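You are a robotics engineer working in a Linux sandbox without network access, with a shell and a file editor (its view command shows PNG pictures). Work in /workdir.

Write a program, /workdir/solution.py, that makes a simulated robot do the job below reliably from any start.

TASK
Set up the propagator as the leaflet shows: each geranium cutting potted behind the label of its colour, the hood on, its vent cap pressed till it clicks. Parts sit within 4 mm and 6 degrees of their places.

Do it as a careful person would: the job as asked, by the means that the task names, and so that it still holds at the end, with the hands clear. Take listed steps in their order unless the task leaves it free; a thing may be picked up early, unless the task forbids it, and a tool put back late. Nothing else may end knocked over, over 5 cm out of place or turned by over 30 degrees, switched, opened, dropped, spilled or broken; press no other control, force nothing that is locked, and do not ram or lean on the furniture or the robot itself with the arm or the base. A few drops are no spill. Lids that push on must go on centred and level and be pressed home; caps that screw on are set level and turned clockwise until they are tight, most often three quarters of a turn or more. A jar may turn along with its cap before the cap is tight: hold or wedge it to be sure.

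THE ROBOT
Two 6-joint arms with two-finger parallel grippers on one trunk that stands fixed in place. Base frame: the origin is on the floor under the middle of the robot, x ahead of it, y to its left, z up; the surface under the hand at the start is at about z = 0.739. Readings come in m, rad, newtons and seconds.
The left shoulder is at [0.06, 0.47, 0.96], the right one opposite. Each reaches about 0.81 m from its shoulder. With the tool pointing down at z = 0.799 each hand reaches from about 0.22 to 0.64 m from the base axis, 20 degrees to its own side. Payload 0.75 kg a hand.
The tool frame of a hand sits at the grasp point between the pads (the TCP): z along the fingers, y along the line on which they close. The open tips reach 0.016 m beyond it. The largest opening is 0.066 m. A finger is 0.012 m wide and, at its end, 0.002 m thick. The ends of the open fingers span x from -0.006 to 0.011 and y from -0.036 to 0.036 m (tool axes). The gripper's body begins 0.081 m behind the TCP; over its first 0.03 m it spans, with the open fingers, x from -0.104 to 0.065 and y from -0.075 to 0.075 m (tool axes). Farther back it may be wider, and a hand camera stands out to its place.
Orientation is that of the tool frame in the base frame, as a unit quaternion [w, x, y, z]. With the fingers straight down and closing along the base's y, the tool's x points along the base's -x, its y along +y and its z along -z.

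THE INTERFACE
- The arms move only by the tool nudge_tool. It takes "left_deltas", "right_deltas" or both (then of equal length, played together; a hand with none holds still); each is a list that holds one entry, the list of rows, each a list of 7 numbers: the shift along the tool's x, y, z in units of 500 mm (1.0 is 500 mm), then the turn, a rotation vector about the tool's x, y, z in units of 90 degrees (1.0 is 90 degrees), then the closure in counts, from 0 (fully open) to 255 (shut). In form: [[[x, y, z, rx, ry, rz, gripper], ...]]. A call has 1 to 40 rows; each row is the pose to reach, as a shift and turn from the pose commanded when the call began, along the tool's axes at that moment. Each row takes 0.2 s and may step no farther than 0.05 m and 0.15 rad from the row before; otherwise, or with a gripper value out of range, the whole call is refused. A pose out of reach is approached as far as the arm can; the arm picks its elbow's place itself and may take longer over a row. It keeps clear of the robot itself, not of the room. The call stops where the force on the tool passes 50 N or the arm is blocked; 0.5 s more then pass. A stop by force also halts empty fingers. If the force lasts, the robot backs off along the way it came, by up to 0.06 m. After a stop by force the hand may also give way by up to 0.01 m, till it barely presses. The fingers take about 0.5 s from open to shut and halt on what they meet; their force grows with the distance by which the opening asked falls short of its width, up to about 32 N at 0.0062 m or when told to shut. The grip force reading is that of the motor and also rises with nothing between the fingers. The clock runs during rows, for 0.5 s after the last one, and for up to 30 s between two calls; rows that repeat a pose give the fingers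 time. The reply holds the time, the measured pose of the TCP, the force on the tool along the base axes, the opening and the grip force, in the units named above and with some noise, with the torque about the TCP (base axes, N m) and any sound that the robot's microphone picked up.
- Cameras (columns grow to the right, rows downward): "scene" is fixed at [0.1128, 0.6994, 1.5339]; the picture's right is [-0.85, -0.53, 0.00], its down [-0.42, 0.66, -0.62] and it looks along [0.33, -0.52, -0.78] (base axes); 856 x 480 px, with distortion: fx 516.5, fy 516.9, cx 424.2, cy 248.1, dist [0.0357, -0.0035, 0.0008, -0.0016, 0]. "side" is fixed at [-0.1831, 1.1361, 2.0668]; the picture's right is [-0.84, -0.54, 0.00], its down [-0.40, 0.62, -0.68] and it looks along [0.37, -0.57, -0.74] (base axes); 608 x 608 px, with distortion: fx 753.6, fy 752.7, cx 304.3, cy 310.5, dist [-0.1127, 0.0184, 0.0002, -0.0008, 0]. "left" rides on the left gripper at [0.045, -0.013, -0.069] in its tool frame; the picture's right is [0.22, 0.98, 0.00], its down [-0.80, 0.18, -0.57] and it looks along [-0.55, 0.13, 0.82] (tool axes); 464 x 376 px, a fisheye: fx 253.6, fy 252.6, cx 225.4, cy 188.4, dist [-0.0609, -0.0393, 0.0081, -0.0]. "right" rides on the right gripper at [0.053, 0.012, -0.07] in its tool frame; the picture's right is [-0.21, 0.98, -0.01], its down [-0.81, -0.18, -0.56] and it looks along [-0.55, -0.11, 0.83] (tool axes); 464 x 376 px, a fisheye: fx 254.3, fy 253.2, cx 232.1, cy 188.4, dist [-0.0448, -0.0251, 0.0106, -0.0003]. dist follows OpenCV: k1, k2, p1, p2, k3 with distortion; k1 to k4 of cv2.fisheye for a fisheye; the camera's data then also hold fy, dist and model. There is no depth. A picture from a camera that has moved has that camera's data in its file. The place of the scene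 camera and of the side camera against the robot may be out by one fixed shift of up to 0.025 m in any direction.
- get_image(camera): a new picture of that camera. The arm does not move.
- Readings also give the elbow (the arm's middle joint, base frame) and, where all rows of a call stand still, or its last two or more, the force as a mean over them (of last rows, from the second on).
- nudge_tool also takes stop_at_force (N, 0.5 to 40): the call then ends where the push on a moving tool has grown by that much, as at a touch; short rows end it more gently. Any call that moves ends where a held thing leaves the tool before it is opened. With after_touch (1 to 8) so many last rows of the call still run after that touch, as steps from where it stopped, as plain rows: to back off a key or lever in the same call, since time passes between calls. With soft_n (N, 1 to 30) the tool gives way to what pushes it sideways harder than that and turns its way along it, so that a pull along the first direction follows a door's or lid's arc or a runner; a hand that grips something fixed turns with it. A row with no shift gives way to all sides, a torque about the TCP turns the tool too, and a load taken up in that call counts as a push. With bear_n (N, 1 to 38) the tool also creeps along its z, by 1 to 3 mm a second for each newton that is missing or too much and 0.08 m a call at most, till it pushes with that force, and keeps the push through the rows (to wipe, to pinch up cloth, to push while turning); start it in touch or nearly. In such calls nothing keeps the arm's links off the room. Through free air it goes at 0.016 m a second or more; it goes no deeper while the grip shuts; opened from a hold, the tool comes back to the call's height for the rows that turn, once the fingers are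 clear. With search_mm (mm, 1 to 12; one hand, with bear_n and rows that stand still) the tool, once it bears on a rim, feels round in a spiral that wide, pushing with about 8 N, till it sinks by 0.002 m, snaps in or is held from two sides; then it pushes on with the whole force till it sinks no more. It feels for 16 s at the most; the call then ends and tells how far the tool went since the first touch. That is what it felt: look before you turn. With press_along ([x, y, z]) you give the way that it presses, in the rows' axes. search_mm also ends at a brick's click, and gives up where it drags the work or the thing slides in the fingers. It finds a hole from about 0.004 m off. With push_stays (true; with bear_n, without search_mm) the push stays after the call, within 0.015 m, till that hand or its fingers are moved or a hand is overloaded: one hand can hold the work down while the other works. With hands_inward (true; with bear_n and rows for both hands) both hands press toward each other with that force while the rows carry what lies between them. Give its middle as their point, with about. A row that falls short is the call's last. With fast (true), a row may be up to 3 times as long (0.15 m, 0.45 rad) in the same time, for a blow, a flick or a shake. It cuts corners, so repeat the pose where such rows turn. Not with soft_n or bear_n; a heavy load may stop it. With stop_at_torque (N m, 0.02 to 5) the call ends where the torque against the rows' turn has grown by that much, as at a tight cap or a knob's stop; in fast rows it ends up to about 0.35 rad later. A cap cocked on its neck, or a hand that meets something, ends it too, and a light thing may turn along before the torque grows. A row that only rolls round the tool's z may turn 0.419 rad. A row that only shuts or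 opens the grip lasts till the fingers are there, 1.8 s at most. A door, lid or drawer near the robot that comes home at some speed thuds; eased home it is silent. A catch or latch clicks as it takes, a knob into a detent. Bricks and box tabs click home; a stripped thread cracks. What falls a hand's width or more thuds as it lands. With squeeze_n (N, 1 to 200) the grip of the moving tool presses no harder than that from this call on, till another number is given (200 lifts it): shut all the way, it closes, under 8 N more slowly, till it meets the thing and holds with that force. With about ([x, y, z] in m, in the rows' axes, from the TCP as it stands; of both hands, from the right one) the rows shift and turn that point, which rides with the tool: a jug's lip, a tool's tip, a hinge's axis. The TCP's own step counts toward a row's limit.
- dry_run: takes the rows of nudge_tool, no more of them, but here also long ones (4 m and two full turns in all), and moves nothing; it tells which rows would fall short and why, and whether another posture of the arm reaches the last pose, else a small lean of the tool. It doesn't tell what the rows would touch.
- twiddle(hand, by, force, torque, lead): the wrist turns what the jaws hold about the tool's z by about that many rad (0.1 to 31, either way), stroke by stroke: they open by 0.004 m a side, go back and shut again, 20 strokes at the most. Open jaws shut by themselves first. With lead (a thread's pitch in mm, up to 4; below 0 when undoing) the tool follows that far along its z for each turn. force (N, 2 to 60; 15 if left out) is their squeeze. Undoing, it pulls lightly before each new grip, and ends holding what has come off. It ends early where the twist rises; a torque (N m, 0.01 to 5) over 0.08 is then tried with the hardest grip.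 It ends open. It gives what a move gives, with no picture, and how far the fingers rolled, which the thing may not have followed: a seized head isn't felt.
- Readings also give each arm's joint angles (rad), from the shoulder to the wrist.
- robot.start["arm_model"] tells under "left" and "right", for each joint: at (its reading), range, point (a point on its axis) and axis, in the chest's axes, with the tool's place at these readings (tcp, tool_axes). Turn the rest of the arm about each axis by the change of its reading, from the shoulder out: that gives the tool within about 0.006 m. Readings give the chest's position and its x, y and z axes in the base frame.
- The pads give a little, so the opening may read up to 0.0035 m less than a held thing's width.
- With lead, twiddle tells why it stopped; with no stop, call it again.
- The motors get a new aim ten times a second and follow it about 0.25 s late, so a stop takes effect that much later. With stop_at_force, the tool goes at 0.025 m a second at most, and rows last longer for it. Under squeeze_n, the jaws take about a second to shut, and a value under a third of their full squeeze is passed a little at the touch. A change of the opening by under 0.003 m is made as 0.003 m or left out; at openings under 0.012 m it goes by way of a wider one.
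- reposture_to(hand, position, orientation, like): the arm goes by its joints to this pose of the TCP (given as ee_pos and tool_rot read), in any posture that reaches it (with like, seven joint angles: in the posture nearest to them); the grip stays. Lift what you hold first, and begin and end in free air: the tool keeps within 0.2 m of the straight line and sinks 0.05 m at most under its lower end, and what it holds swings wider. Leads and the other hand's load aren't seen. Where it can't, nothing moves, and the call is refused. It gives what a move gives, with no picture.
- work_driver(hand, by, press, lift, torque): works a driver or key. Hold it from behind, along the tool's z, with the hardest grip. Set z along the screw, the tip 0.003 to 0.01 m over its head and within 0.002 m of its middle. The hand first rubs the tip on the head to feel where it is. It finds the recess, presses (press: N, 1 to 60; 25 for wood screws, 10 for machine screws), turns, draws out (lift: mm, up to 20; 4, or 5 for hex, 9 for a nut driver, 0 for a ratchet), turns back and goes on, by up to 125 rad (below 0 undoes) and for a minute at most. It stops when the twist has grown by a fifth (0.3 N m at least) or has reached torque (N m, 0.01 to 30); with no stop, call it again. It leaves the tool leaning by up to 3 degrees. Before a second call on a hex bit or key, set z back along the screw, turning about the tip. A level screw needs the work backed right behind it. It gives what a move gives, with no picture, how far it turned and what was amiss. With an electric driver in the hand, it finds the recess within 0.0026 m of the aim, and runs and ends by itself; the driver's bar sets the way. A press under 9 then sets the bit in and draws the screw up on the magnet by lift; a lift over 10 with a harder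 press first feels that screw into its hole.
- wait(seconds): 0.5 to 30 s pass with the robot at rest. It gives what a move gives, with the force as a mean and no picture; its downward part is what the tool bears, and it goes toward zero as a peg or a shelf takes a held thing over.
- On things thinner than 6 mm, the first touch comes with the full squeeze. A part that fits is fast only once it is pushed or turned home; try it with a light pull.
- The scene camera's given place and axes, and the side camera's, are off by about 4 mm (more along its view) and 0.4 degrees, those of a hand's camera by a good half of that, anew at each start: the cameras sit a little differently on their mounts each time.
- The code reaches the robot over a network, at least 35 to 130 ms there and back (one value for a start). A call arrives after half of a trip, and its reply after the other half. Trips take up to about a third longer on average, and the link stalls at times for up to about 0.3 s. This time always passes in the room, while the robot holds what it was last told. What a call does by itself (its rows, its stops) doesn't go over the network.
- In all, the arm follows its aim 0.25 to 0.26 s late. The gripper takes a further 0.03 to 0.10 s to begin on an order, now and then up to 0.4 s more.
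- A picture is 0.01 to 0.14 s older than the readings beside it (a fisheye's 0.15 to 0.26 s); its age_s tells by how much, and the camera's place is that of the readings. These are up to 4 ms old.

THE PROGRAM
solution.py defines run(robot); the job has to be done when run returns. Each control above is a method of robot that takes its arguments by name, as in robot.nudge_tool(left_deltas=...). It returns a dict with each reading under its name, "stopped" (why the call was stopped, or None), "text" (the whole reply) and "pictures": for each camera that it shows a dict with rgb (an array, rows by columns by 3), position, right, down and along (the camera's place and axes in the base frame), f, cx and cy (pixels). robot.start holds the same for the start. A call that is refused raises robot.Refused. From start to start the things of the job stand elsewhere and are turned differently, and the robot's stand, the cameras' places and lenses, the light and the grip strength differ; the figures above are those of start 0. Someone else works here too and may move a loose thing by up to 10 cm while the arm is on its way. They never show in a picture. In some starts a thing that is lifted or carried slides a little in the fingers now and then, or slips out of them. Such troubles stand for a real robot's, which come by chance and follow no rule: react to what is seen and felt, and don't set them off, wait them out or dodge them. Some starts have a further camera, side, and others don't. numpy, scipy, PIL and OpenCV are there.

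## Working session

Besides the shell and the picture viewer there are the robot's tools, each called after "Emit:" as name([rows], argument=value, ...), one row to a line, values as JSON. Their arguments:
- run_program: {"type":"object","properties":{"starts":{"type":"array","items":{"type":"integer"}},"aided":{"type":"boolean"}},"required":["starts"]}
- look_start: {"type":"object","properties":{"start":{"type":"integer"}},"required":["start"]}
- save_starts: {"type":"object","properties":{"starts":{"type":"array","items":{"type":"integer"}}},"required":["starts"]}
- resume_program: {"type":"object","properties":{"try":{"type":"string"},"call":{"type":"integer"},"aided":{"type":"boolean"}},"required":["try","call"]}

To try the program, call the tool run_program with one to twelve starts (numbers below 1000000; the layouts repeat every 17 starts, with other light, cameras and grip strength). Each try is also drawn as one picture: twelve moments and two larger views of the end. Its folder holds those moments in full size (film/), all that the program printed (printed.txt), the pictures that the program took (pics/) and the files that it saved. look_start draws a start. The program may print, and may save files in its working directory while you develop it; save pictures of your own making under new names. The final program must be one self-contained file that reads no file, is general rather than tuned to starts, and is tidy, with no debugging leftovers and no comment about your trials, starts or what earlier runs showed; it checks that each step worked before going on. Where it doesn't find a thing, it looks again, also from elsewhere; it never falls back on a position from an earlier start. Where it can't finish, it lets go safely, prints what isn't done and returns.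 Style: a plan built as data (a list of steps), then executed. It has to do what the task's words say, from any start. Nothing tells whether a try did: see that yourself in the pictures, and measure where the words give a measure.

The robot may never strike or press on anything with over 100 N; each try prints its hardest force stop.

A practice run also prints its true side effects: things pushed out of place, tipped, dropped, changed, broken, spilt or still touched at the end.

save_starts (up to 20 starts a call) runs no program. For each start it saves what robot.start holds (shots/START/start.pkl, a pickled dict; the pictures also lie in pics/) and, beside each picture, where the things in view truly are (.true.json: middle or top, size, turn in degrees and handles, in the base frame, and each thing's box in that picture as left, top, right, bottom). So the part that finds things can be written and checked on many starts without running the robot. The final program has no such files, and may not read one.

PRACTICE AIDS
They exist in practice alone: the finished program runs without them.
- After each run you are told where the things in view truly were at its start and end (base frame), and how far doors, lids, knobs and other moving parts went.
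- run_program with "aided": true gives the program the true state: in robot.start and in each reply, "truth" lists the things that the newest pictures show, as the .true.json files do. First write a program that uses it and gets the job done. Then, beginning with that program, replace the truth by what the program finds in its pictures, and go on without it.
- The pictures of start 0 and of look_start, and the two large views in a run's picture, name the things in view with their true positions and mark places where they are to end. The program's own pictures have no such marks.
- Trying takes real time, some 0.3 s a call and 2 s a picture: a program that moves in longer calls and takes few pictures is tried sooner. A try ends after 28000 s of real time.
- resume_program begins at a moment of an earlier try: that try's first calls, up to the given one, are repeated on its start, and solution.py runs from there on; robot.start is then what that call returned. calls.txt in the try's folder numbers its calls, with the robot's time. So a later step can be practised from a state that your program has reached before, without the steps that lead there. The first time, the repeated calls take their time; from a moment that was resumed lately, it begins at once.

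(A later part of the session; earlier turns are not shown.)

```bash
cd /workdir && cat src/10_geometry.py src/20_solids.py src/25_kit.py src/30_picture.py
```

```text
"""Sets up the propagator: grid, pots, cuttings, labels, hood and vent cap, in the leaflet's order.

The robot finds the parts by their colours and fits models of them to the edges in its pictures. One belief holds
their poses together with the errors of arms and cameras, so every look sharpens both. The job is a list of steps
(make_plan); each is worked at until it is seen, felt or heard to be done (carry_out).
"""
import contextlib
import heapq
import itertools
import math
import re
from dataclasses import dataclass, field

import cv2
import numpy as np
from scipy.spatial import ConvexHull
from scipy.spatial.transform import Rotation

MM = 0.001
DEG = math.pi / 180
X, Y, Z = np.eye(3)


# ---------------------------------------------------------------- poses (4 x 4)

def rotation(vector):
    return cv2.Rodrigues(np.asarray(vector, float))[0]


def rotation_vector(matrix):
    skew = 0.5 * np.array([matrix[2, 1] - matrix[1, 2], matrix[0, 2] - matrix[2, 0], matrix[1, 0] - matrix[0, 1]])
    if np.trace(matrix[:3, :3]) > 2.9999:
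        return skew
    return cv2.Rodrigues(np.ascontiguousarray(matrix[:3, :3]))[0].ravel()


def pose(place=(0, 0, 0), axes=None):
    result = np.eye(4)
    result[:3, 3] = place
    if axes is not None:
        result[:3, :3] = axes
    return result


def turn(vector):
    return pose(axes=rotation(vector))


def twist(six):
    return pose(six[:3], rotation(six[3:]))


def inverse(frame):
    axes = frame[:3, :3].T
    return pose(-axes @ frame[:3, 3], axes)


def moved(frame, points):
    return np.asarray(points) @ frame[:3, :3].T + frame[:3, 3]


def raised(frame, height):
    return pose(Z * height) @ frame


def heading(frame):
    return math.atan2(frame[1, 0], frame[0, 0])


def lean(frame):
    return math.acos(min(1.0, max(-1.0, frame[2, 2])))


def arc(first, second):
    """The least rotation vector that turns one direction into another."""
    axis = np.cross(first, second)
    return unit(axis) * math.atan2(np.linalg.norm(axis), first @ second)


def is_upright(frame):
    return lean(frame) < 0.3


def gap_between(a, b):
    """Distance and angle from one pose to another."""
    step = inverse(a) @ b
    return np.linalg.norm(step[:3, 3]), np.linalg.norm(rotation_vector(step))


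def blend(a, b, share):
    step = inverse(a) @ b
    return a @ pose(step[:3, 3] * share, rotation(rotation_vector(step) * share))


def subdivided(path, far, angle):
    """The poses after the first along a path, with more between them so that no step is longer than given."""
    poses = []
    for before, after in zip(path, path[1:]):
        count = max(1, math.ceil(np.divide(gap_between(before, after), (far, angle)).max()))
        poses += [blend(before, after, (number + 1) / count) for number in range(count)]
    return poses


def unit(vectors):
    return vectors / (np.linalg.norm(vectors, axis=-1, keepdims=True) + 1e-12)


# ---------------------------------------------------------------- shapes

def stroke(start, end, outward, count):
    """Edge samples on a straight line; each row holds point, tangent and outward direction."""
    start, end = np.asarray(start, float), np.asarray(end, float)
    share = (np.arange(count)[:, None] + 0.7) / (count + 0.4)
    return np.hstack([start + share * (end - start), np.tile([*unit(end - start), *outward], (count, 1))])


def circle(radius, height, count, middle=(0, 0), outward=1):
    angle = (np.arange(count) + 0.5) * 2 * math.pi / count
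    radial = np.stack([np.cos(angle), np.sin(angle), 0 * angle], 1)
    return np.hstack([radial * radius + [*middle, height], np.cross(Z, radial), radial * outward])


def rectangle(half, height, counts, middle=(0, 0), outward=1):
    middle = np.array([*middle, height])
    sides = []
    for along, across, count, length, width in ((X, Y, counts[0], *half), (Y, X, counts[1], *half[::-1])):
        for side in (-1, 1):
            centre = middle + across * side * width
            sides.append(stroke(centre - along * length, centre + along * length, across * side * outward, count))
    return np.vstack(sides)


class Hull:
    """A convex solid of one material. With a spacing (mm), its edges are sampled for fitting."""

    def __init__(self, material, corners, spacing=math.inf):
        self.material = material
        self.corners = np.asarray(corners, float)
        hull = ConvexHull(self.corners)
        self.planes = np.unique(hull.equations.round(5), axis=0)
        samples, faces, skin = [np.zeros((0, 9))], [np.zeros((0, 2, 4))], [self.corners]
        creases = {tuple(sorted(np.delete(face, k))): hull.equations[[number, other]]
                   for number, face in enumerate(hull.simplices) for k, other in enumerate(hull.neighbors[number])}
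        for ends, pair in sorted(creases.items()):
            start, end = self.corners[list(ends)]
            length = np.linalg.norm(end - start)
            count = int(length / spacing + 0.53)
            if pair[0, :3] @ pair[1, :3] < 0.9:
                skin.append(stroke(start, end, Z, int(length / 10))[:, :3])
                samples.append(stroke(start, end, unit(pair[:, :3].sum(0)), count))
                faces.append(np.tile(pair, (count, 1, 1)))
        self.samples, self.faces, self.skin = np.vstack(samples), np.vstack(faces), np.vstack(skin)

    def outline(self, eye):
        """Edge samples, and which of them lie on the outline as seen from the eye."""
        facing = self.faces @ [*eye, 1] > 0
        return self.samples, facing[:, 0] != facing[:, 1]

    def entry(self, eye, rays, margin=0.0):
        """How far along each ray the solid begins (infinite where the ray misses it)."""
        slope = rays @ self.planes[:, :3].T
        slope[np.abs(slope) < 1e-9] = 1e-9
        crossing = (margin - self.planes[:, :3] @ eye - self.planes[:, 3]) / slope
        first = np.where(slope < 0, crossing, 0).max(1)
        last = np.where(slope > 0, crossing, np.inf).min(1)
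        return np.where(first < last, first, np.inf)

    def distance(self, points):
        return (points @ self.planes[:, :3].T + self.planes[:, 3]).max(-1)


def corners_of(xs, ys, zs):
    return [(x, y, z) for x in xs for y in ys for z in zs]


def box(material, xs, ys, zs, spacing=math.inf):
    return Hull(material, corners_of(xs, ys, zs), spacing)


class Cone(Hull):
    def __init__(self, material, radii, heights, counts=(0, 0)):
        self.radii, self.heights, self.counts = radii, heights, counts
        super().__init__(material, np.vstack([circle(r, z, 20)[:, :3] for r, z in zip(radii, heights)]))

    def outline(self, eye):
        if not self.counts[0]:
            return super().outline(eye)
        (r0, r1), (z0, z1) = self.radii, self.heights
        flare = (r1 - r0) / (z1 - z0)
        samples, shown = [], []
        for radius, height, side in ((r0, z0, -1), (r1, z1, 1)):
            ring = circle(radius, height, self.counts[0])
            wall_seen = ((eye - ring[:, :3]) * (ring[:, 6:] - flare * Z)).sum(1) > 0
            ring[:, 6:] = unit(ring[:, 6:] + side * Z)
            samples.append(ring)
            shown.append(wall_seen != (side * (eye[2] - height) > 0))
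        cosine = (r0 + flare * (eye[2] - z0)) / (math.hypot(*eye[:2]) + 1e-9)
        for side in (-1, 1):
            angle = math.atan2(eye[1], eye[0]) + side * math.acos(np.clip(cosine, -1, 1))
            radial = np.array([math.cos(angle), math.sin(angle), 0])
            samples.append(stroke(radial * r0 + Z * z0, radial * r1 + Z * z1, radial, self.counts[1]))
            shown.append(np.full(self.counts[1], abs(cosine) < 0.9))
        return np.vstack(samples), np.concatenate(shown)


@dataclass
class Shape:
    """A thing's form in mm, its origin in the middle of its foot."""
    roughness: float  # how far its edges may seem to lie from the model's
    solids: list
    marks: list = field(default_factory=list)  # (samples, material inside, material outside) on upper faces
    swatches: list = field(default_factory=list)  # (shade, samples that have it, samples nearby that don't)
    faint: bool = False  # its edges don't show through clear plastic

    def __post_init__(self):
        self.corners = np.vstack([solid.corners for solid in self.solids])
        self.middle = (self.corners.min(0) + self.corners.max(0)) / 2
        self.radius = np.linalg.norm(self.corners - self.middle, axis=1).max()
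        self.skin = np.vstack([solid.skin for solid in self.solids])

    def distance(self, points, enough):
        points = points[np.linalg.norm(points - self.middle, axis=1) < self.radius + enough]
        return min(solid.distance(points).min() for solid in self.solids) if len(points) else enough


def lowest(parts):
    return min(moved(model, shape.corners)[:, 2].min() for shape, model in parts)


def clearance(parts, obstacles, enough=30.0):
    """The least gap in mm between two lists of (shape, model matrix) pairs."""
    for shape, model in parts:
        back = np.linalg.inv(model)
        for other, other_model in obstacles:
            relative = back @ other_model
            if np.linalg.norm(moved(relative, other.middle) - shape.middle) < shape.radius + other.radius + enough:
                enough = min(enough, shape.distance(moved(relative, other.skin), enough),
                             other.distance(moved(np.linalg.inv(relative), shape.skin), enough))
    return enough


# ---------------------------------------------------------------- the parts of the kit (lengths in mm)

COLOURS = {
    "table": (125, 130, 130), "grid": (138, 148, 150), "shade": (100, 105, 105), "slot": (55, 58, 58),
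    "green": (25, 48, 32), "mat": (80, 78, 74), "clay": (140, 76, 56), "hollow": (80, 42, 30),
    "soil": (42, 36, 32), "leaf": (50, 90, 45), "red": (150, 30, 35), "white": (190, 190, 175),
    "pink": (190, 90, 140), "purple": (85, 45, 140), "yellow": (210, 175, 55), "wood": (100, 80, 58),
    "hand": (42, 45, 52), "band": (40, 48, 46), "clear": (140, 160, 168),
}
TINTS = {name: np.log(np.array(rgb) + 16.0) for name, rgb in COLOURS.items()}

PLACES = (-102, -34, 34, 102)  # along the grid, from left to right
POT_ROW, LABEL_ROW, VENT, RACK_PLATE = 12, -37, 90, 6


def frame_of(material, outer, inner, heights, spacing):
    """Four boxes round a rectangle."""
    boxes = []
    for side in (-1, 1):
        boxes.append(box(material, (-outer[0], outer[0]), (side * inner[1], side * outer[1]), heights, spacing))
        boxes.append(box(material, (side * inner[0], side * outer[0]), (-outer[1], outer[1]), heights, spacing))
    return boxes


def base_shape():
    solids = [*frame_of("green", (151, 61), (148, 58), (37, 47), 9),
              *frame_of("green", (149, 59), (143, 53), (38, 39.5), math.inf),
              *frame_of("green", (145, 55), (142, 52), (9, 40), 9),
              *(box("green", (side * 136, side * 142), (-52, 52), (9, 28), 9) for side in (-1, 1)),
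              box("green", (-145, 145), (-55, 55), (0, 8), 9), box("mat", (-144, 144), (-54, 54), (5, 9))]
    around = np.vstack([rectangle((110, 12), 30, (8, 0)), rectangle((185, 90), 30, (6, 3))])
    return Shape(0.45, solids, swatches=[("green", rectangle((145, 55), 30, (10, 5)), around)], faint=True)


def grid_shape():
    marks = [(rectangle((141, 51), 8, (30, 14)), "grid", "shade")]
    plate, around = [rectangle((134, 44), 8, (10, 4))], [rectangle((152, 62), 8, (6, 4))]
    for x in PLACES:
        marks.append((circle(24.1, 8, 20, (x, POT_ROW), -1), "grid", "shade"))
        marks.append((rectangle((9.5, 2), 8, (5, 1), (x, LABEL_ROW), -1), "grid", "slot"))
        plate.append(circle(3, 8, 2, (x, -22)))
        around.append(circle(15, 8, 6, (x, POT_ROW)))
    swatch = "pale", np.vstack(plate), np.vstack(around)
    return Shape(0.08, [box("grid", (-141, 141), (-51, 51), (0, 8))], marks, [swatch])


def pot_shape():
    solids = [Cone("clay", (18.7, 27.8), (0, 47.5), (20, 5)), Cone("clay", (28.5, 28.5), (47.5, 52), (32, 1))]
    wall = np.vstack([circle(22, 48, 10), circle(13, 8, 5)])
    around = np.vstack([circle(40, 48, 10), circle(34, 8, 6)])
    return Shape(0.3, solids, [(circle(23.5, 52, 24, outward=-1), "clay", "hollow")], [("clay", wall, around)])


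def cutting_shape(colour):
    solids = [Cone("soil", (14.4, 19.8), (0, 40.6), (24, 6)), Cone("leaf", (4, 4), (40.6, 92)),
              Cone("leaf", (21, 24), (57, 79)), Cone(colour, (11, 9), (92, 101))]
    return Shape(0.4, solids, swatches=[(colour, circle(3, 96, 4), circle(20, 96, 8)),
                                        ("dark", np.vstack([circle(9, 8, 5), circle(12, 30, 5)]), circle(36, 18, 10))])


def label_shape(colour):
    """A white label's face may be as grey as the table: it is known by its bright top."""
    def lines(ys, zs):
        return np.vstack([stroke((-8, y, z), (8, y, z), Z, 3) for y in ys for z in zs])

    solids = [box(colour, (-8.9, 8.9), (-1.45, 1.45), (0, 62), 4.2)]
    sides = [np.vstack([stroke((x, y, 30), (x, y, 85), Z, 3) for y in (-10, 10)]) for x in (-18, 18)]
    if colour != "white":
        return Shape(0.12, solids, swatches=[(colour, lines([0], (36, 50, 58, 62)), side) for side in sides])
    return Shape(0.12, solids, [(rectangle((8.9, 1.45), 62, (5, 1)), colour, "table")],
                 [("glint", lines([0], (60, 63)), side) for side in sides])


def hood_shape():
    solids = [*frame_of("band", (146.3, 56.3), (145.6, 55.6), (0, 7.8), 11),
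              box("clear", (-146, 146), (-56, 56), (7.8, 96), 13),
              box("green", (-24, 24), (-6.8, 6.8), (96.6, 114.7), 4)]
    vent = [(circle(12, 98, 24, (VENT, 0), -1), "clear", "shade"), (circle(16, 98, 24, (VENT, 0)), "clear", "table")]
    return Shape(0.5, solids, vent,
                 [("green", stroke((-22, 0, 108), (22, 0, 108), Z, 5), rectangle((40, 24), 108, (4, 2))),
                  ("clear", rectangle((134, 46), 96, (10, 4)), rectangle((165, 75), 96, (10, 4)))])


def cap_shape():
    solids = [Cone("yellow", (8.4, 8.4), (0, 7.3), (16, 1)), Cone("yellow", (15.5, 15.5), (7.3, 17.4), (28, 2))]
    return Shape(0.35, solids, swatches=[("yellow", circle(10, 13, 8), circle(25, 13, 10))])


def rack_shape():
    rails = [box("wood", (-100, 100), (side * 2, side * 8), (RACK_PLATE, 26)) for side in (-1, 1)]
    around = [rectangle((100, 36), 6, (8, 0)), *(stroke((x, -18, 6), (x, 18, 6), Z, 5) for x in (-116, 116))]
    return Shape(0.4, [box("wood", (-100, 100), (-20, 20), (0, RACK_PLATE), 9), *rails],
                 [(rectangle((100, 2), 26, (14, 0), outward=-1), "wood", "soil")],
                 [("wood", rectangle((94, 14), 6, (12, 2)), side) for side in around])


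def finger_shape(side):
    """One finger in the tool's axes, its pad at y = 0."""
    def section(xs, ys, z):
        return corners_of(xs, side * np.array(ys), (z,))

    tip, waist = section((-0.85, 9.1), (0, 1.68), 15.85), section((-16.47, 17.72), (4.29, 20.87), -28)
    root = [(x, side * y, z) for y in (5.8, 21.5)
            for x, z in ((-22, -44), (19, -41), (30, -50), (33, -57), (31, -64), (31, -81), (-19, -81), (-25, -57))]
    hip = section((-22.5, 21), (5.9, 21.5), -45)
    return Shape(0.1, [Hull("hand", tip + waist, 3), Hull("hand", waist + hip), Hull("hand", root)])


# ---------------------------------------------------------------- pictures

class Picture:
    """One camera picture with its lens model. Colours are logarithms, so gain and cast cancel in differences."""

    def __init__(self, name, data):
        self.name = name
        self.rgb = np.asarray(data["rgb"])
        self.focal = np.array([data["f"], data.get("fy", data["f"])], float)
        self.centre = np.array([data["cx"], data["cy"]], float)
        self.dist = np.r_[data.get("dist", []), np.zeros(5)][:5]
        self.fisheye = data.get("model") == "fisheye"
        left, _, right = np.linalg.svd(np.array([data["right"], data["down"], data["along"]], float).T)
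        self.told = pose(data["position"], left @ right)
        self.plain = cv2.GaussianBlur(self.rgb.astype(np.float32), (0, 0), 0.6) + 16
        self.colour = np.log(self.plain)
        self.blurred = {}
        self.angles = np.linspace(0, 1.45 if self.fisheye else 0.9, 300)
        self.radii = np.maximum.accumulate(self._radius(self.angles))
        self.usable = self._usable_area()
        self.camera, self.screens = None, []

    def _radius(self, angle):
        k = self.dist
        if self.fisheye:
            square = angle * angle
            return angle * (1 + square * (k[0] + square * (k[1] + square * (k[2] + square * k[3]))))
        slope = np.tan(np.minimum(angle, 0.9))
        square = slope * slope
        return slope * (1 + square * (k[0] + square * (k[1] + square * k[4])))

    def _usable_area(self):
        rows, columns = self.rgb.shape[:2]
        area = np.zeros((rows, columns), np.float32)
        area[3:-3, 3:-3] = 1
        if self.fisheye:
            v, u = np.mgrid[:rows, :columns]
            ring = np.hypot(u - self.centre[0], v - self.centre[1]).astype(int)
            lit = np.bincount(ring.ravel(), self.rgb.max(2).ravel() > 14) / np.maximum(1, np.bincount(ring.ravel()))
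            area[ring > np.flatnonzero(lit > 0.5).max() - 7] = 0
        return area

    def project(self, points):
        """Pixels of points given in the camera's frame."""
        sideways = np.hypot(points[..., 0], points[..., 1]) + 1e-9
        angle = np.arctan2(sideways, points[..., 2])
        radius = np.where(angle < self.angles[-1], self._radius(angle), 9.0)
        flat = points[..., :2] * (radius / sideways)[..., None]
        if not self.fisheye:
            skew = self.dist[[3, 2]]
            flat = flat * (1 + 2 * flat @ skew)[..., None] + (radius * radius)[..., None] * skew
        return flat * self.focal + self.centre

    def rays(self, pixels):
        """Unit directions, in the camera's frame, that pixels look along."""
        flat = (np.asarray(pixels, float) - self.centre) / self.focal
        if not self.fisheye:
            skew = self.dist[[3, 2]]
            flat = flat * (1 - 2 * flat @ skew)[..., None] - (flat * flat).sum(-1)[..., None] * skew
        angle = np.interp(np.linalg.norm(flat, axis=-1), self.radii, self.angles)[..., None]
        return np.concatenate([unit(flat) * np.sin(angle), np.cos(angle)], -1)

    def smooth(self, blur):
        if blur not in self.blurred:
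            self.blurred[blur] = cv2.GaussianBlur(self.colour, (0, 0), blur) if blur else self.colour
        return self.blurred[blur]

    def shows(self, pixels):
        return lookup(self.usable, pixels) > 0.99


def lookup(image, pixels):
    """Interpolated values of an image at an array of pixels."""
    flat = np.asarray(pixels, np.float32).reshape(-1, 2)
    padded = np.zeros((len(flat) // 1024 + 1, 1024, 2), np.float32)
    padded.reshape(-1, 2)[:len(flat)] = flat
    values = cv2.remap(image, padded, None, cv2.INTER_LINEAR, borderMode=cv2.BORDER_REPLICATE)
    return values.reshape(-1, *image.shape[2:])[:len(flat)].reshape(np.shape(pixels)[:-1] + image.shape[2:])
```

```bash
cd /workdir && cat src/40_world.py src/45_fitting.py src/60_survey.py
```

```text
# ---------------------------------------------------------------- what the robot believes

class Belief:
    """One Gaussian over all that is uncertain: calibration, table height, kit size and every pose."""

    def __init__(self):
        self.mean = np.zeros(0)
        self.cov = np.zeros((0, 0))

    def add(self, spread, mean=0.0):
        index = len(self.mean) + np.arange(len(spread))
        self.mean = np.pad(self.mean, (0, len(spread)))
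        self.cov = np.pad(self.cov, (0, len(spread)))
        self.reset(index, spread, mean)
        return index

    def reset(self, index, spread, mean=0.0):
        self.mean[index] = mean
        self.cov[index, :] = self.cov[:, index] = 0
        self.loosen(index, np.diag(spread))

    def loosen(self, index, root):
        self.cov[np.ix_(index, index)] += root @ root.T

    def root(self, index):
        """A matrix that turns independent unit deviations into deviations of these entries."""
        block = self.cov[np.ix_(index, index)]
        size = np.sqrt(np.abs(np.diag(block))) + 1e-9
        values, vectors = np.linalg.eigh(block / size / size[:, None])
        return size[:, None] * vectors * np.sqrt(np.maximum(values, 0))


def spread(shift, tilt):
    """Standard deviations of a pose from mm and degrees (one number each, or one an axis)."""
    return np.r_[np.ones(3) * shift * MM, np.ones(3) * tilt * DEG]


class Frame:
    """A pose that depends on some entries (index) of the belief."""

    def __init__(self, belief, index, at):
        self.belief, self.index, self.at = belief, index, at

    @property
    def pose(self):
        return self.at(self.belief.mean)


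def slopes(function, state, index):
    """A function's value and its derivatives by some entries of the state."""
    value, changes = function(state), []
    for entry in index:
        nudged = state.copy()
        nudged[entry] += 1e-6
        changes.append((function(nudged) - value) / 1e-6)
    return value, np.array(changes)


class Thing:
    """A shape that rides on a parent: the table, another thing or a hand."""

    def __init__(self, world, name, shape, scaled=True):
        self.world, self.belief = world, world.belief
        self.name, self.shape, self.scaled = name, shape, scaled
        self.own = self.belief.add(np.zeros(6))
        self.parent = None
        self.local = np.eye(4)

    def put(self, parent, local, uncertainty):
        """Place the thing on a parent. On another thing, local is given for a kit of the nominal size."""
        self.parent, self.local = parent, local
        self.belief.reset(self.own, uncertainty)

    @property
    def index(self):
        return np.unique(np.r_[self.parent.index, self.own, self.world.size_index])

    def at(self, state):
        local = self.local.copy()
        if isinstance(self.parent, Thing):
            local[:3, 3] *= state[self.world.size_index]
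        return self.parent.at(state) @ local @ twist(state[self.own])

    def model_at(self, state):
        """From the shape's mm to the base frame."""
        model = self.at(state)
        model[:3, :3] *= MM * (state[self.world.size_index] if self.scaled else 1)
        return model

    @property
    def pose(self):
        return self.at(self.belief.mean)

    @property
    def model(self):
        return self.model_at(self.belief.mean)

    @property
    def middle(self):
        return moved(self.model, self.shape.middle)


# ---------------------------------------------------------------- fitting shapes to pictures

def edge_samples(shape, eye):
    """All edge samples of a shape: rows, whether they face the eye, tint inside, tint outside (nan: what's behind)."""
    rows, shown, inside, outside = [], [], [], []
    groups = [(*solid.outline(eye), solid.material, None) for solid in shape.solids]
    groups += [(samples, samples[:, 2] < eye[2], inner, outer) for samples, inner, outer in shape.marks]
    for samples, facing, inner, outer in groups:
        rows.append(samples)
        shown.append(facing)
        inside.append(np.tile(TINTS[inner], (len(samples), 1)))
        outside.append(np.tile(TINTS[outer] if outer else [np.nan] * 3, (len(samples), 1)))
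    return np.vstack(rows), np.concatenate(shown), np.vstack(inside), np.vstack(outside)


def first_hits(placed, eye, rays, margin=0.0, veiled=False):
    """Distance to the first opaque solid along each ray, and its tint. placed: (shape, model matrix) pairs."""
    distance = np.full(len(rays), np.inf)
    tint = np.tile(TINTS["table"], (len(rays), 1))
    for shape, model in placed:
        back = np.linalg.inv(model)
        local_eye, local_rays = moved(back, eye), rays @ back[:3, :3].T
        miss = np.linalg.norm(np.cross(shape.middle - local_eye, unit(local_rays)), axis=1)
        near = np.flatnonzero(miss < shape.radius + margin)
        for solid in shape.solids if len(near) else ():
            if veiled or solid.material != "clear":
                entry = solid.entry(local_eye, local_rays[near], margin)
                nearer = entry < distance[near]
                distance[near[nearer]] = entry[nearer]
                tint[near[nearer]] = TINTS[solid.material]
    return distance, tint


class Edges:
    """The edges of a shape that should show in a picture, with the colour step expected across each."""

    def __init__(self, picture, camera, shape, model, others):
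        eye, seen_from = camera[:3, 3], inverse(camera) @ model
        rows, shown, inside, outside = edge_samples(shape, moved(np.linalg.inv(model), eye))
        pixels = picture.project(moved(seen_from, rows[:, :3]))
        shown = shown & picture.shows(pixels)
        rows, inside, outside, pixels = rows[shown], inside[shown], outside[shown], pixels[shown]
        points = rows[:, :3]
        along = picture.project(moved(seen_from, points + 0.2 * rows[:, 3:6])) - pixels
        outward = picture.project(moved(seen_from, points + 0.2 * rows[:, 6:])) - pixels
        normals = unit(along)[:, ::-1] * [1, -1]
        normals *= np.sign((normals * outward).sum(1))[:, None]
        distance = np.linalg.norm(moved(model, points) - eye, axis=1)

        beside = picture.rays(pixels + 1.5 * normals) @ camera[:3, :3].T
        behind, tint = first_hits([(shape, model), *others], eye, beside)
        is_mark = ~np.isnan(outside[:, 0])
        step = inside - np.where(is_mark[:, None], outside, tint)
        hue = step - step.mean(1, keepdims=True)
        blend_of = unit(hue + (step - hue) * np.where(np.linalg.norm(hue, axis=1, keepdims=True) > 0.2, 0.012, 1))
        strength = (blend_of * step).sum(1)
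        cover = first_hits(others, eye, unit(moved(model, points) - eye), 2.0, shape.faint)[0]
        keep = (strength > 0.15) & (cover > distance - 4 * MM) & (is_mark | (behind > distance - 3 * MM))

        self.picture = picture
        self.points, self.pixels, self.normals = points[keep], pixels[keep], normals[keep]
        self.blend, self.strength, self.distance = blend_of[keep], strength[keep], distance[keep]
        self.length = np.linalg.norm(along, axis=1)[keep]
        self.contrast = (blend_of * 2 * np.tanh(step / 2)).sum(1)[keep]
        self.roughness = shape.roughness * MM * picture.focal[0] / self.distance
        crowd = np.linalg.norm(self.pixels[:, None] - self.pixels, axis=2) < 3
        self.share = 1 / np.maximum(1, (crowd & (self.normals @ self.normals.T > 0.5)).sum(1))

    def agreement(self, pixels, blur, some=slice(None)):
        """How well the picture shows these edges at each set of pixels: 1 at best."""
        reach = self.normals[some] * max(1.2, 1.2 * blur)
        image = self.picture.smooth(blur)
        step = ((lookup(image, pixels - reach) - lookup(image, pixels + reach)) * self.blend[some]).sum(-1)
        return np.tanh(2.5 * np.maximum(step / self.strength[some], -0.05)) @ self.share[some] / self.share[some].sum()

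    def locate(self, pixels, reach):
        """Where the picture has each edge, near these pixels, and how clear it is there (0: not found)."""
        offsets = np.arange(-reach - 1.5, reach + 1.75, 0.5)
        line = pixels[:, None] + offsets[:, None] * self.normals[:, None]
        along = (self.normals[:, ::-1] * [1, -1])[:, None]
        colours = sum(lookup(self.picture.plain, line + side * along) for side in (-2.1, -0.7, 0.7, 2.1))
        profile = (colours / colours.mean(1, keepdims=True) * self.blend[:, None]).sum(2)
        step = (profile[:, :-4] - profile[:, 4:]) / self.contrast[:, None]
        before, here, after = step[:, :-2], step[:, 1:-1], step[:, 2:]
        offsets = offsets[3:-3]
        peaks = np.where((here >= before) & (here > after), here, 0)
        best = (np.minimum(peaks, 0.8) * np.exp(-0.5 * (offsets / reach) ** 2)).argmax(1)
        before, here, after, peak = (values[np.arange(len(best)), best] for values in (before, here, after, peaks))
        shift = offsets[best] + np.clip(0.25 * (before - after) / np.minimum(before - 2 * here + after, -1e-9), -1, 1)
        return pixels + shift[:, None] * self.normals, np.where(peak > 0.12, np.minimum(peak / 0.35, 1), 0)


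class Fit:
    """Pulls a copy of the belief toward the edges that some things show in one picture."""

    def __init__(self, world, picture, things):
        self.world, self.belief, self.picture = world, world.belief, picture
        self.camera = picture.camera
        self.state = self.belief.mean.copy()
        self.keep(things)

    def _sample(self):
        camera = self.camera.at(self.state)
        placed = {thing: (thing.shape, thing.model_at(self.state)) for thing in (*self.world.known(), *self.things)}
        self.edges = {}
        for thing in self.things:
            others = [entry for other, entry in placed.items() if other is not thing]
            edges = Edges(self.picture, camera, *placed[thing], others + self.picture.screens * thing.scaled)
            if edges.share.sum() >= 5:
                self.edges[thing] = edges
        self.index = np.unique(np.concatenate([self.camera.index, *(thing.index for thing in self.edges)]))

    def keep(self, things):
        self.things, self.support = things, {}
        self._sample()
        return self

    def _project(self):
        """For each thing: the pixels of its edges, and their derivatives by the entries in index."""
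        view, view_slopes = slopes(lambda state: inverse(self.camera.at(state)), self.state, self.camera.index)
        for thing, edges in self.edges.items():
            model, model_slopes = slopes(thing.model_at, self.state, thing.index)
            change = np.zeros((len(self.index), 4, 4))
            change[np.searchsorted(self.index, self.camera.index)] += view_slopes @ model
            change[np.searchsorted(self.index, thing.index)] += view @ model_slopes
            points = moved(view @ model, edges.points)
            pixels = self.picture.project(points)
            lens = np.stack([self.picture.project(points + 1e-6 * axis) - pixels for axis in (X, Y, Z)], 2) / 1e-6
            shifts = np.einsum("kij,nj->nik", change[:, :3], np.c_[edges.points, np.ones(len(points))])
            yield edges, pixels, lens @ shifts

    def search(self):
        """Try many of the poses that the belief allows, and narrow down on those that suit the picture."""
        if not self.edges:
            return self
        parts = list(self._project())
        root = self.belief.root(self.index)
        stride = 1 + sum(len(pixels) for _, pixels, _ in parts) // 300
        some = slice(None, None, stride)
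        sway = np.vstack([jacobian[some].reshape(-1, len(root)) for _, _, jacobian in parts]) @ root
        _, sizes, modes = np.linalg.svd(sway / math.sqrt(len(sway) / 2), full_matrices=False)
        if sizes[0] < 1.2:
            return self
        count = min(7, (sizes > 0.5).sum())
        sizes, modes = sizes[:count], root @ modes[:count].T
        weights = np.sqrt([edges.share.sum() for edges, _, _ in parts])
        dice = np.random.default_rng(0)
        draws, width = 1.3 * dice.standard_normal((int(np.clip(sizes[0] ** 2 * 20, 300, 3000)), count)), 0.4
        for _ in range(7):
            blur = min((0, 1, 2, 3), key=lambda level: abs(level - 0.5 * width * sizes[0]))
            merit = sum(weight * edges.agreement(pixels[some] + np.moveaxis(jacobian[some] @ modes @ draws.T, 2, 0),
                                                 blur, some)
                        for weight, (edges, pixels, jacobian) in zip(weights, parts)) / weights.sum()
            best = draws[np.argsort(0.003 * (draws ** 2).sum(1) - merit)[:12]]
            steps = np.minimum(0.5, 0.6 * width * sizes[0] / sizes) * dice.standard_normal((240, count))
            draws, width = np.vstack([best, np.repeat(best, 20, 0) + steps]), width * 0.65
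        self.state[self.index] += modes @ best[0]
        self._sample()
        return self

    def refine(self, reaches=(4, 2.5, 2)):
        """An iterated Kalman update on the nearest edges. Sets support: the share of each thing's edges found."""
        if not self.edges:
            return self
        prior = self.belief.cov[np.ix_(self.index, self.index)]
        for reach in reaches:
            begun = (self.state - self.belief.mean)[self.index]
            rows = []
            for edges, pixels, jacobian in self._project():
                found, clarity = edges.locate(pixels, reach)
                slope = np.einsum("ni,nik->nk", edges.normals, jacobian)
                rows.append((edges, slope, ((found - pixels) * edges.normals).sum(1) + slope @ begun, clarity))
            change = begun
            for tolerance in (reach, reach / 2, 1.0, 0.8):
                self.information, pull = np.zeros_like(prior), np.zeros(len(prior))
                for edges, slope, miss, clarity in rows:
                    misfit = (miss - slope @ change) / np.hypot(tolerance, edges.roughness)
                    edges.weight = clarity * edges.share / (1 + misfit ** 2) ** 2
                    information, gradient = self._evidence(edges, slope, miss)
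                    self.information += information
                    pull += gradient
                self.gain = np.linalg.inv(np.eye(len(prior)) + self.information @ prior)
                change = prior @ self.gain @ pull
            self.state = self.belief.mean + self.belief.cov[:, self.index] @ self.gain @ pull
        for thing, (edges, slope, miss, clarity) in zip(self.edges, rows):
            allowed = 1.1 + 1.5 * edges.roughness
            is_found = (clarity > 0) & (abs(miss - slope @ change) < allowed)
            self.support[thing] = edges.share @ is_found / edges.share.sum()
        return self

    def _evidence(self, edges, slope, miss):
        """Normal equations of one thing's edges, allowing for a common shift and swelling of its outline."""
        weight = edges.weight / (0.45 ** 2 + (2.5 * edges.roughness) ** 2)
        common = np.c_[edges.normals, np.ones(len(miss))]
        slack = 0.2 + 0.7 * edges.roughness.mean()
        both = np.c_[slope, miss]
        coupling = common.T * weight @ both
        inner = common.T * weight @ common + np.diag(1 / np.array([slack, slack, 0.35]) ** 2)
        normal = both.T * weight @ both - coupling.T @ np.linalg.solve(inner, coupling)
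        return normal[:-1, :-1], normal[:-1, -1]

    def accept(self):
        columns = self.belief.cov[:, self.index]
        shrink = columns @ self.gain @ self.information @ columns.T
        self.belief.cov -= (shrink + shrink.T) / 2
        self.belief.mean = self.state


# ---------------------------------------------------------------- finding things by their colours

# Ranges of hue (degrees), chroma and brightness, all taken against the grey of the table.
ANY = (-999, 999)
SHADES = {
    "clay": ((9, 29), (0.45, 9), ANY),
    "red": ((-14, 19), (0.6, 9), ANY),
    "pink": ((-55, -9), (0.3, 0.78), ANY),
    "purple": ((-115, -58), (0.22, 9), ANY),
    "white": (ANY, (-1, 0.25), (0.35, 9)),
    "yellow": ((42, 70), (0.3, 9), (0, 9)),
    "green": ((108, 183), (0.1, 9), (-9, 0.1)),
    "wood": ((22, 52), (0.22, 0.62), (-9, 0.2)),
    "dark": (ANY, (-1, 0.6), (-9, -0.5)),
    "pale": (ANY, (-1, 0.18), (0.15, 9)),
    "clear": (ANY, (-1, 0.3), (0.1, 9)),
    "glint": (ANY, (-1, 0.25), (0.5, 9)),
}
SOFTNESS = (7, 0.08, 0.4)
CELL = 3 * MM
MAP_CORNER, MAP_CELLS = np.array([0.17, -0.5]), (230, 460)
CONVINCING = 0.22


def swatches_of(part, place):
    """What only glints while it stands shows its whole white face when it lies."""
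    return [("white" if shade == "glint" and not is_upright(place) else shade, *samples)
            for shade, *samples in part.shape.swatches]


class View:
    """A picture made ready for looking up colours at points in the room."""

    def __init__(self, world, picture):
        self.picture, self.camera = picture, picture.camera.pose
        rows, columns = picture.rgb.shape[:2]
        pixels = np.stack(np.meshgrid(np.arange(0, columns, 4), np.arange(0, rows, 4)), -1)
        self.rays = picture.rays(pixels) @ self.camera[:3, :3].T
        self.depth = np.full(pixels.shape[:2], np.inf)
        self.hide(picture.screens, 6)
        spots = np.stack(np.meshgrid(np.arange(0.3, 0.7, 0.01), np.arange(-0.2, 0.6, 0.01), world.table.pose[2, 3]), -1)
        pixels, seen = self.locate(spots.reshape(-1, 3))
        greys = lookup(picture.plain, pixels[seen]) if seen.sum() > 100 else picture.plain[picture.usable > 0]
        grey = np.median(greys, 0)
        colour = np.log(((picture.plain - 16) / np.maximum(grey - 16, 1) + 0.125) / 1.125)
        warm, green = colour @ [1, -0.5, -0.5], colour @ [0, 0.866, -0.866]
        hue = (np.degrees(np.arctan2(green, warm)) + 150) % 360 - 150
        self.features = np.float32([hue, np.hypot(warm, green), colour.mean(2)])

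    def hide(self, placed, margin):
        hits = first_hits(placed, self.camera[:3, 3], self.rays.reshape(-1, 3), margin)[0]
        self.depth = np.minimum(self.depth, hits.reshape(self.depth.shape))

    def locate(self, points):
        """Pixels of points, and whether nothing known hides them."""
        local = moved(inverse(self.camera), points)
        pixels = self.picture.project(local)
        columns, rows = np.clip(np.round(pixels / 4), 0, np.array(self.depth.shape[::-1]) - 1).astype(int).T
        return pixels, (self.depth[rows, columns] > np.linalg.norm(local, axis=-1)) & self.picture.shows(pixels)

    def likeness(self, shade):
        """How much each pixel has a shade, 0 to 1. White outshines the table nearby; a glint is a thin bright line."""
        hue, chroma, brightness = self.features
        if shade == "white":
            weight = np.exp(-(brightness / 0.25) ** 2 - (chroma / 0.15) ** 2)
            level = cv2.GaussianBlur(weight * brightness, (0, 0), 16) / (cv2.GaussianBlur(weight, (0, 0), 16) + 0.01)
            brightness = 2.5 * (brightness - level)
        if shade == "glint":
            widened = cv2.dilate(brightness, np.ones((3, 3)))
            brightness = 5 * cv2.morphologyEx(widened, cv2.MORPH_TOPHAT, np.ones((11, 11)))
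        result = 1
        for feature, (low, high), soft in zip((hue, chroma, brightness), SHADES[shade], SOFTNESS):
            result = result * np.clip(np.minimum(feature - low, high - feature) / soft + 0.5, 0, 1)
        return cv2.dilate(result.astype(np.float32), np.ones((3, 3)), iterations=int(shade in LEAFLET_ORDER))


class Survey:
    """Slides a part's swatches over maps that tell, level by level, where the pictures agree on a shade."""

    def __init__(self, world, pictures, known):
        self.world = world
        self.views = [View(world, picture) for picture in pictures]
        self.allow_for(known)

    def allow_for(self, parts):
        self.likeness, self.layers = {}, {}
        for view in self.views:
            view.hide([(part.shape, part.model) for part in parts], 1.5)

    def evidence(self, shade, points):
        if shade not in self.likeness:
            self.likeness[shade] = [view.likeness(shade) for view in self.views]
        total = count = 0
        for view, likeness in zip(self.views, self.likeness[shade]):
            pixels, seen = view.locate(points)
            seen &= points[:, 2] > self.world.table.pose[2, 3] - CELL
            total, count = total + lookup(likeness, pixels) * seen, count + seen
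        return total / np.maximum(count, min(len(self.views), 2.5)), count > 0

    def layer(self, shade, level):
        if (shade, level) not in self.layers:
            cells = np.indices(MAP_CELLS).reshape(2, -1).T * CELL + MAP_CORNER
            points = np.c_[cells, np.full(len(cells), self.world.table.pose[2, 3] + level * 2 * CELL)]
            evidence, _ = self.evidence(shade, points)
            self.layers[shade, level] = np.pad(evidence.reshape(MAP_CELLS).astype(np.float32), 80)
        return self.layers[shade, level]

    def _mean_map(self, shade, points):
        total = 0
        for x, y, level in np.round(points / [CELL, CELL, 2 * CELL]).astype(int) + [80, 80, 0]:
            total = total + self.layer(shade, level)[x:x + MAP_CELLS[0], y:y + MAP_CELLS[1]]
        return total / len(points)

    def search(self, part, rests, near, radius):
        """Scores and likely poses of a part that rests in one of these ways, expected within a radius of a point."""
        world, places = self.world, []
        score, which = np.full(MAP_CELLS, -1.0), np.zeros(MAP_CELLS, int)
        for rest in rests:
            period = 2 * math.pi / (part.kind.turns if abs(rest[2, 2]) > 0.99 else 1)
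            centred = pose((rest[:3, 3] - moved(rest, part.shape.middle * MM) * [1, 1, 0]) * world.size, rest[:3, :3])
            for yaw in np.arange(0, period, min(15 * DEG, 9 / part.shape.radius)):
                places.append(turn(Z * yaw) @ centred)
                here = np.min([self._mean_map(shade, moved(places[-1], inside[:, :3] * MM * world.size))
                               - self._mean_map(shade, moved(places[-1], outside[:, :3] * MM * world.size))
                               for shade, inside, outside in swatches_of(part, rest)], 0)
                which[here > score] = len(places) - 1
                score = np.maximum(score, here)
        cells = np.moveaxis(np.indices(MAP_CELLS), 0, 2) * CELL + MAP_CORNER
        score -= np.maximum(0, np.linalg.norm(cells - near[:2], axis=2) - radius) * 2
        found = []
        for _ in range(8):
            peak = np.unravel_index(score.argmax(), score.shape)
            found.append((score[peak], world.table.pose @ pose([*cells[peak], 0]) @ places[which[peak]]))
            score[np.linalg.norm(cells - cells[peak], axis=2) < 18 * MM] = -1
        return found

    def score(self, part):
        """How well the pictures show a part's first shade where the part is believed to be."""
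        swatches, scores = swatches_of(part, part.pose), []
        for shade, *samples in swatches:
            if shade == swatches[0][0]:
                (inside, seen), (outside, _) = (self.evidence(shade, moved(part.model, each[:, :3]))
                                                for each in samples)
                scores += [inside[seen].mean() - outside.mean()] if seen.any() else []
        return min(scores, default=CONVINCING)

    def is_reversed(self, label):
        """Whether the word that belongs on a label's upper half shows on what is taken for its lower half."""
        halves = [corners_of(range(-4, 5), [0], range(bottom, bottom + 19)) for bottom in (7, 37)]
        unrest = np.zeros(2)
        for view in self.views:
            sights = [view.locate(moved(label.model, half)) for half in halves]
            if all(seen.all() for _, seen in sights):
                unrest += [lookup(view.picture.plain, pixels).std(0).sum() for pixels, _ in sights]
        return unrest[0] > unrest[1]

    def has_vent_at_other_end(self, hood):
        """Whether more pictures show a dark hole in a bright collar opposite to where the vent is taken to be."""
        votes = 0.0
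        for view, end in itertools.product(self.views, (-1, 1)):
            rings = [circle(radius, 98, 16, (end * VENT, 0))[:, :3] for radius in (6, 15.5)]
            sights = [view.locate(moved(hood.model, ring)) for ring in rings]
            if all(seen.all() for _, seen in sights):
                hole, collar = (lookup(view.picture.colour, pixels).mean(1) for pixels, _ in sights)
                votes -= end * np.clip(np.percentile(collar - hole, 15) / 0.04, 0, 1)
        return votes > 0.7
```

```bash
cd /workdir; ls shots | wc -l; python -m pyflakes --version 2>&1 | head -1
```

```text
37
python3.13: No module named pyflakes
```

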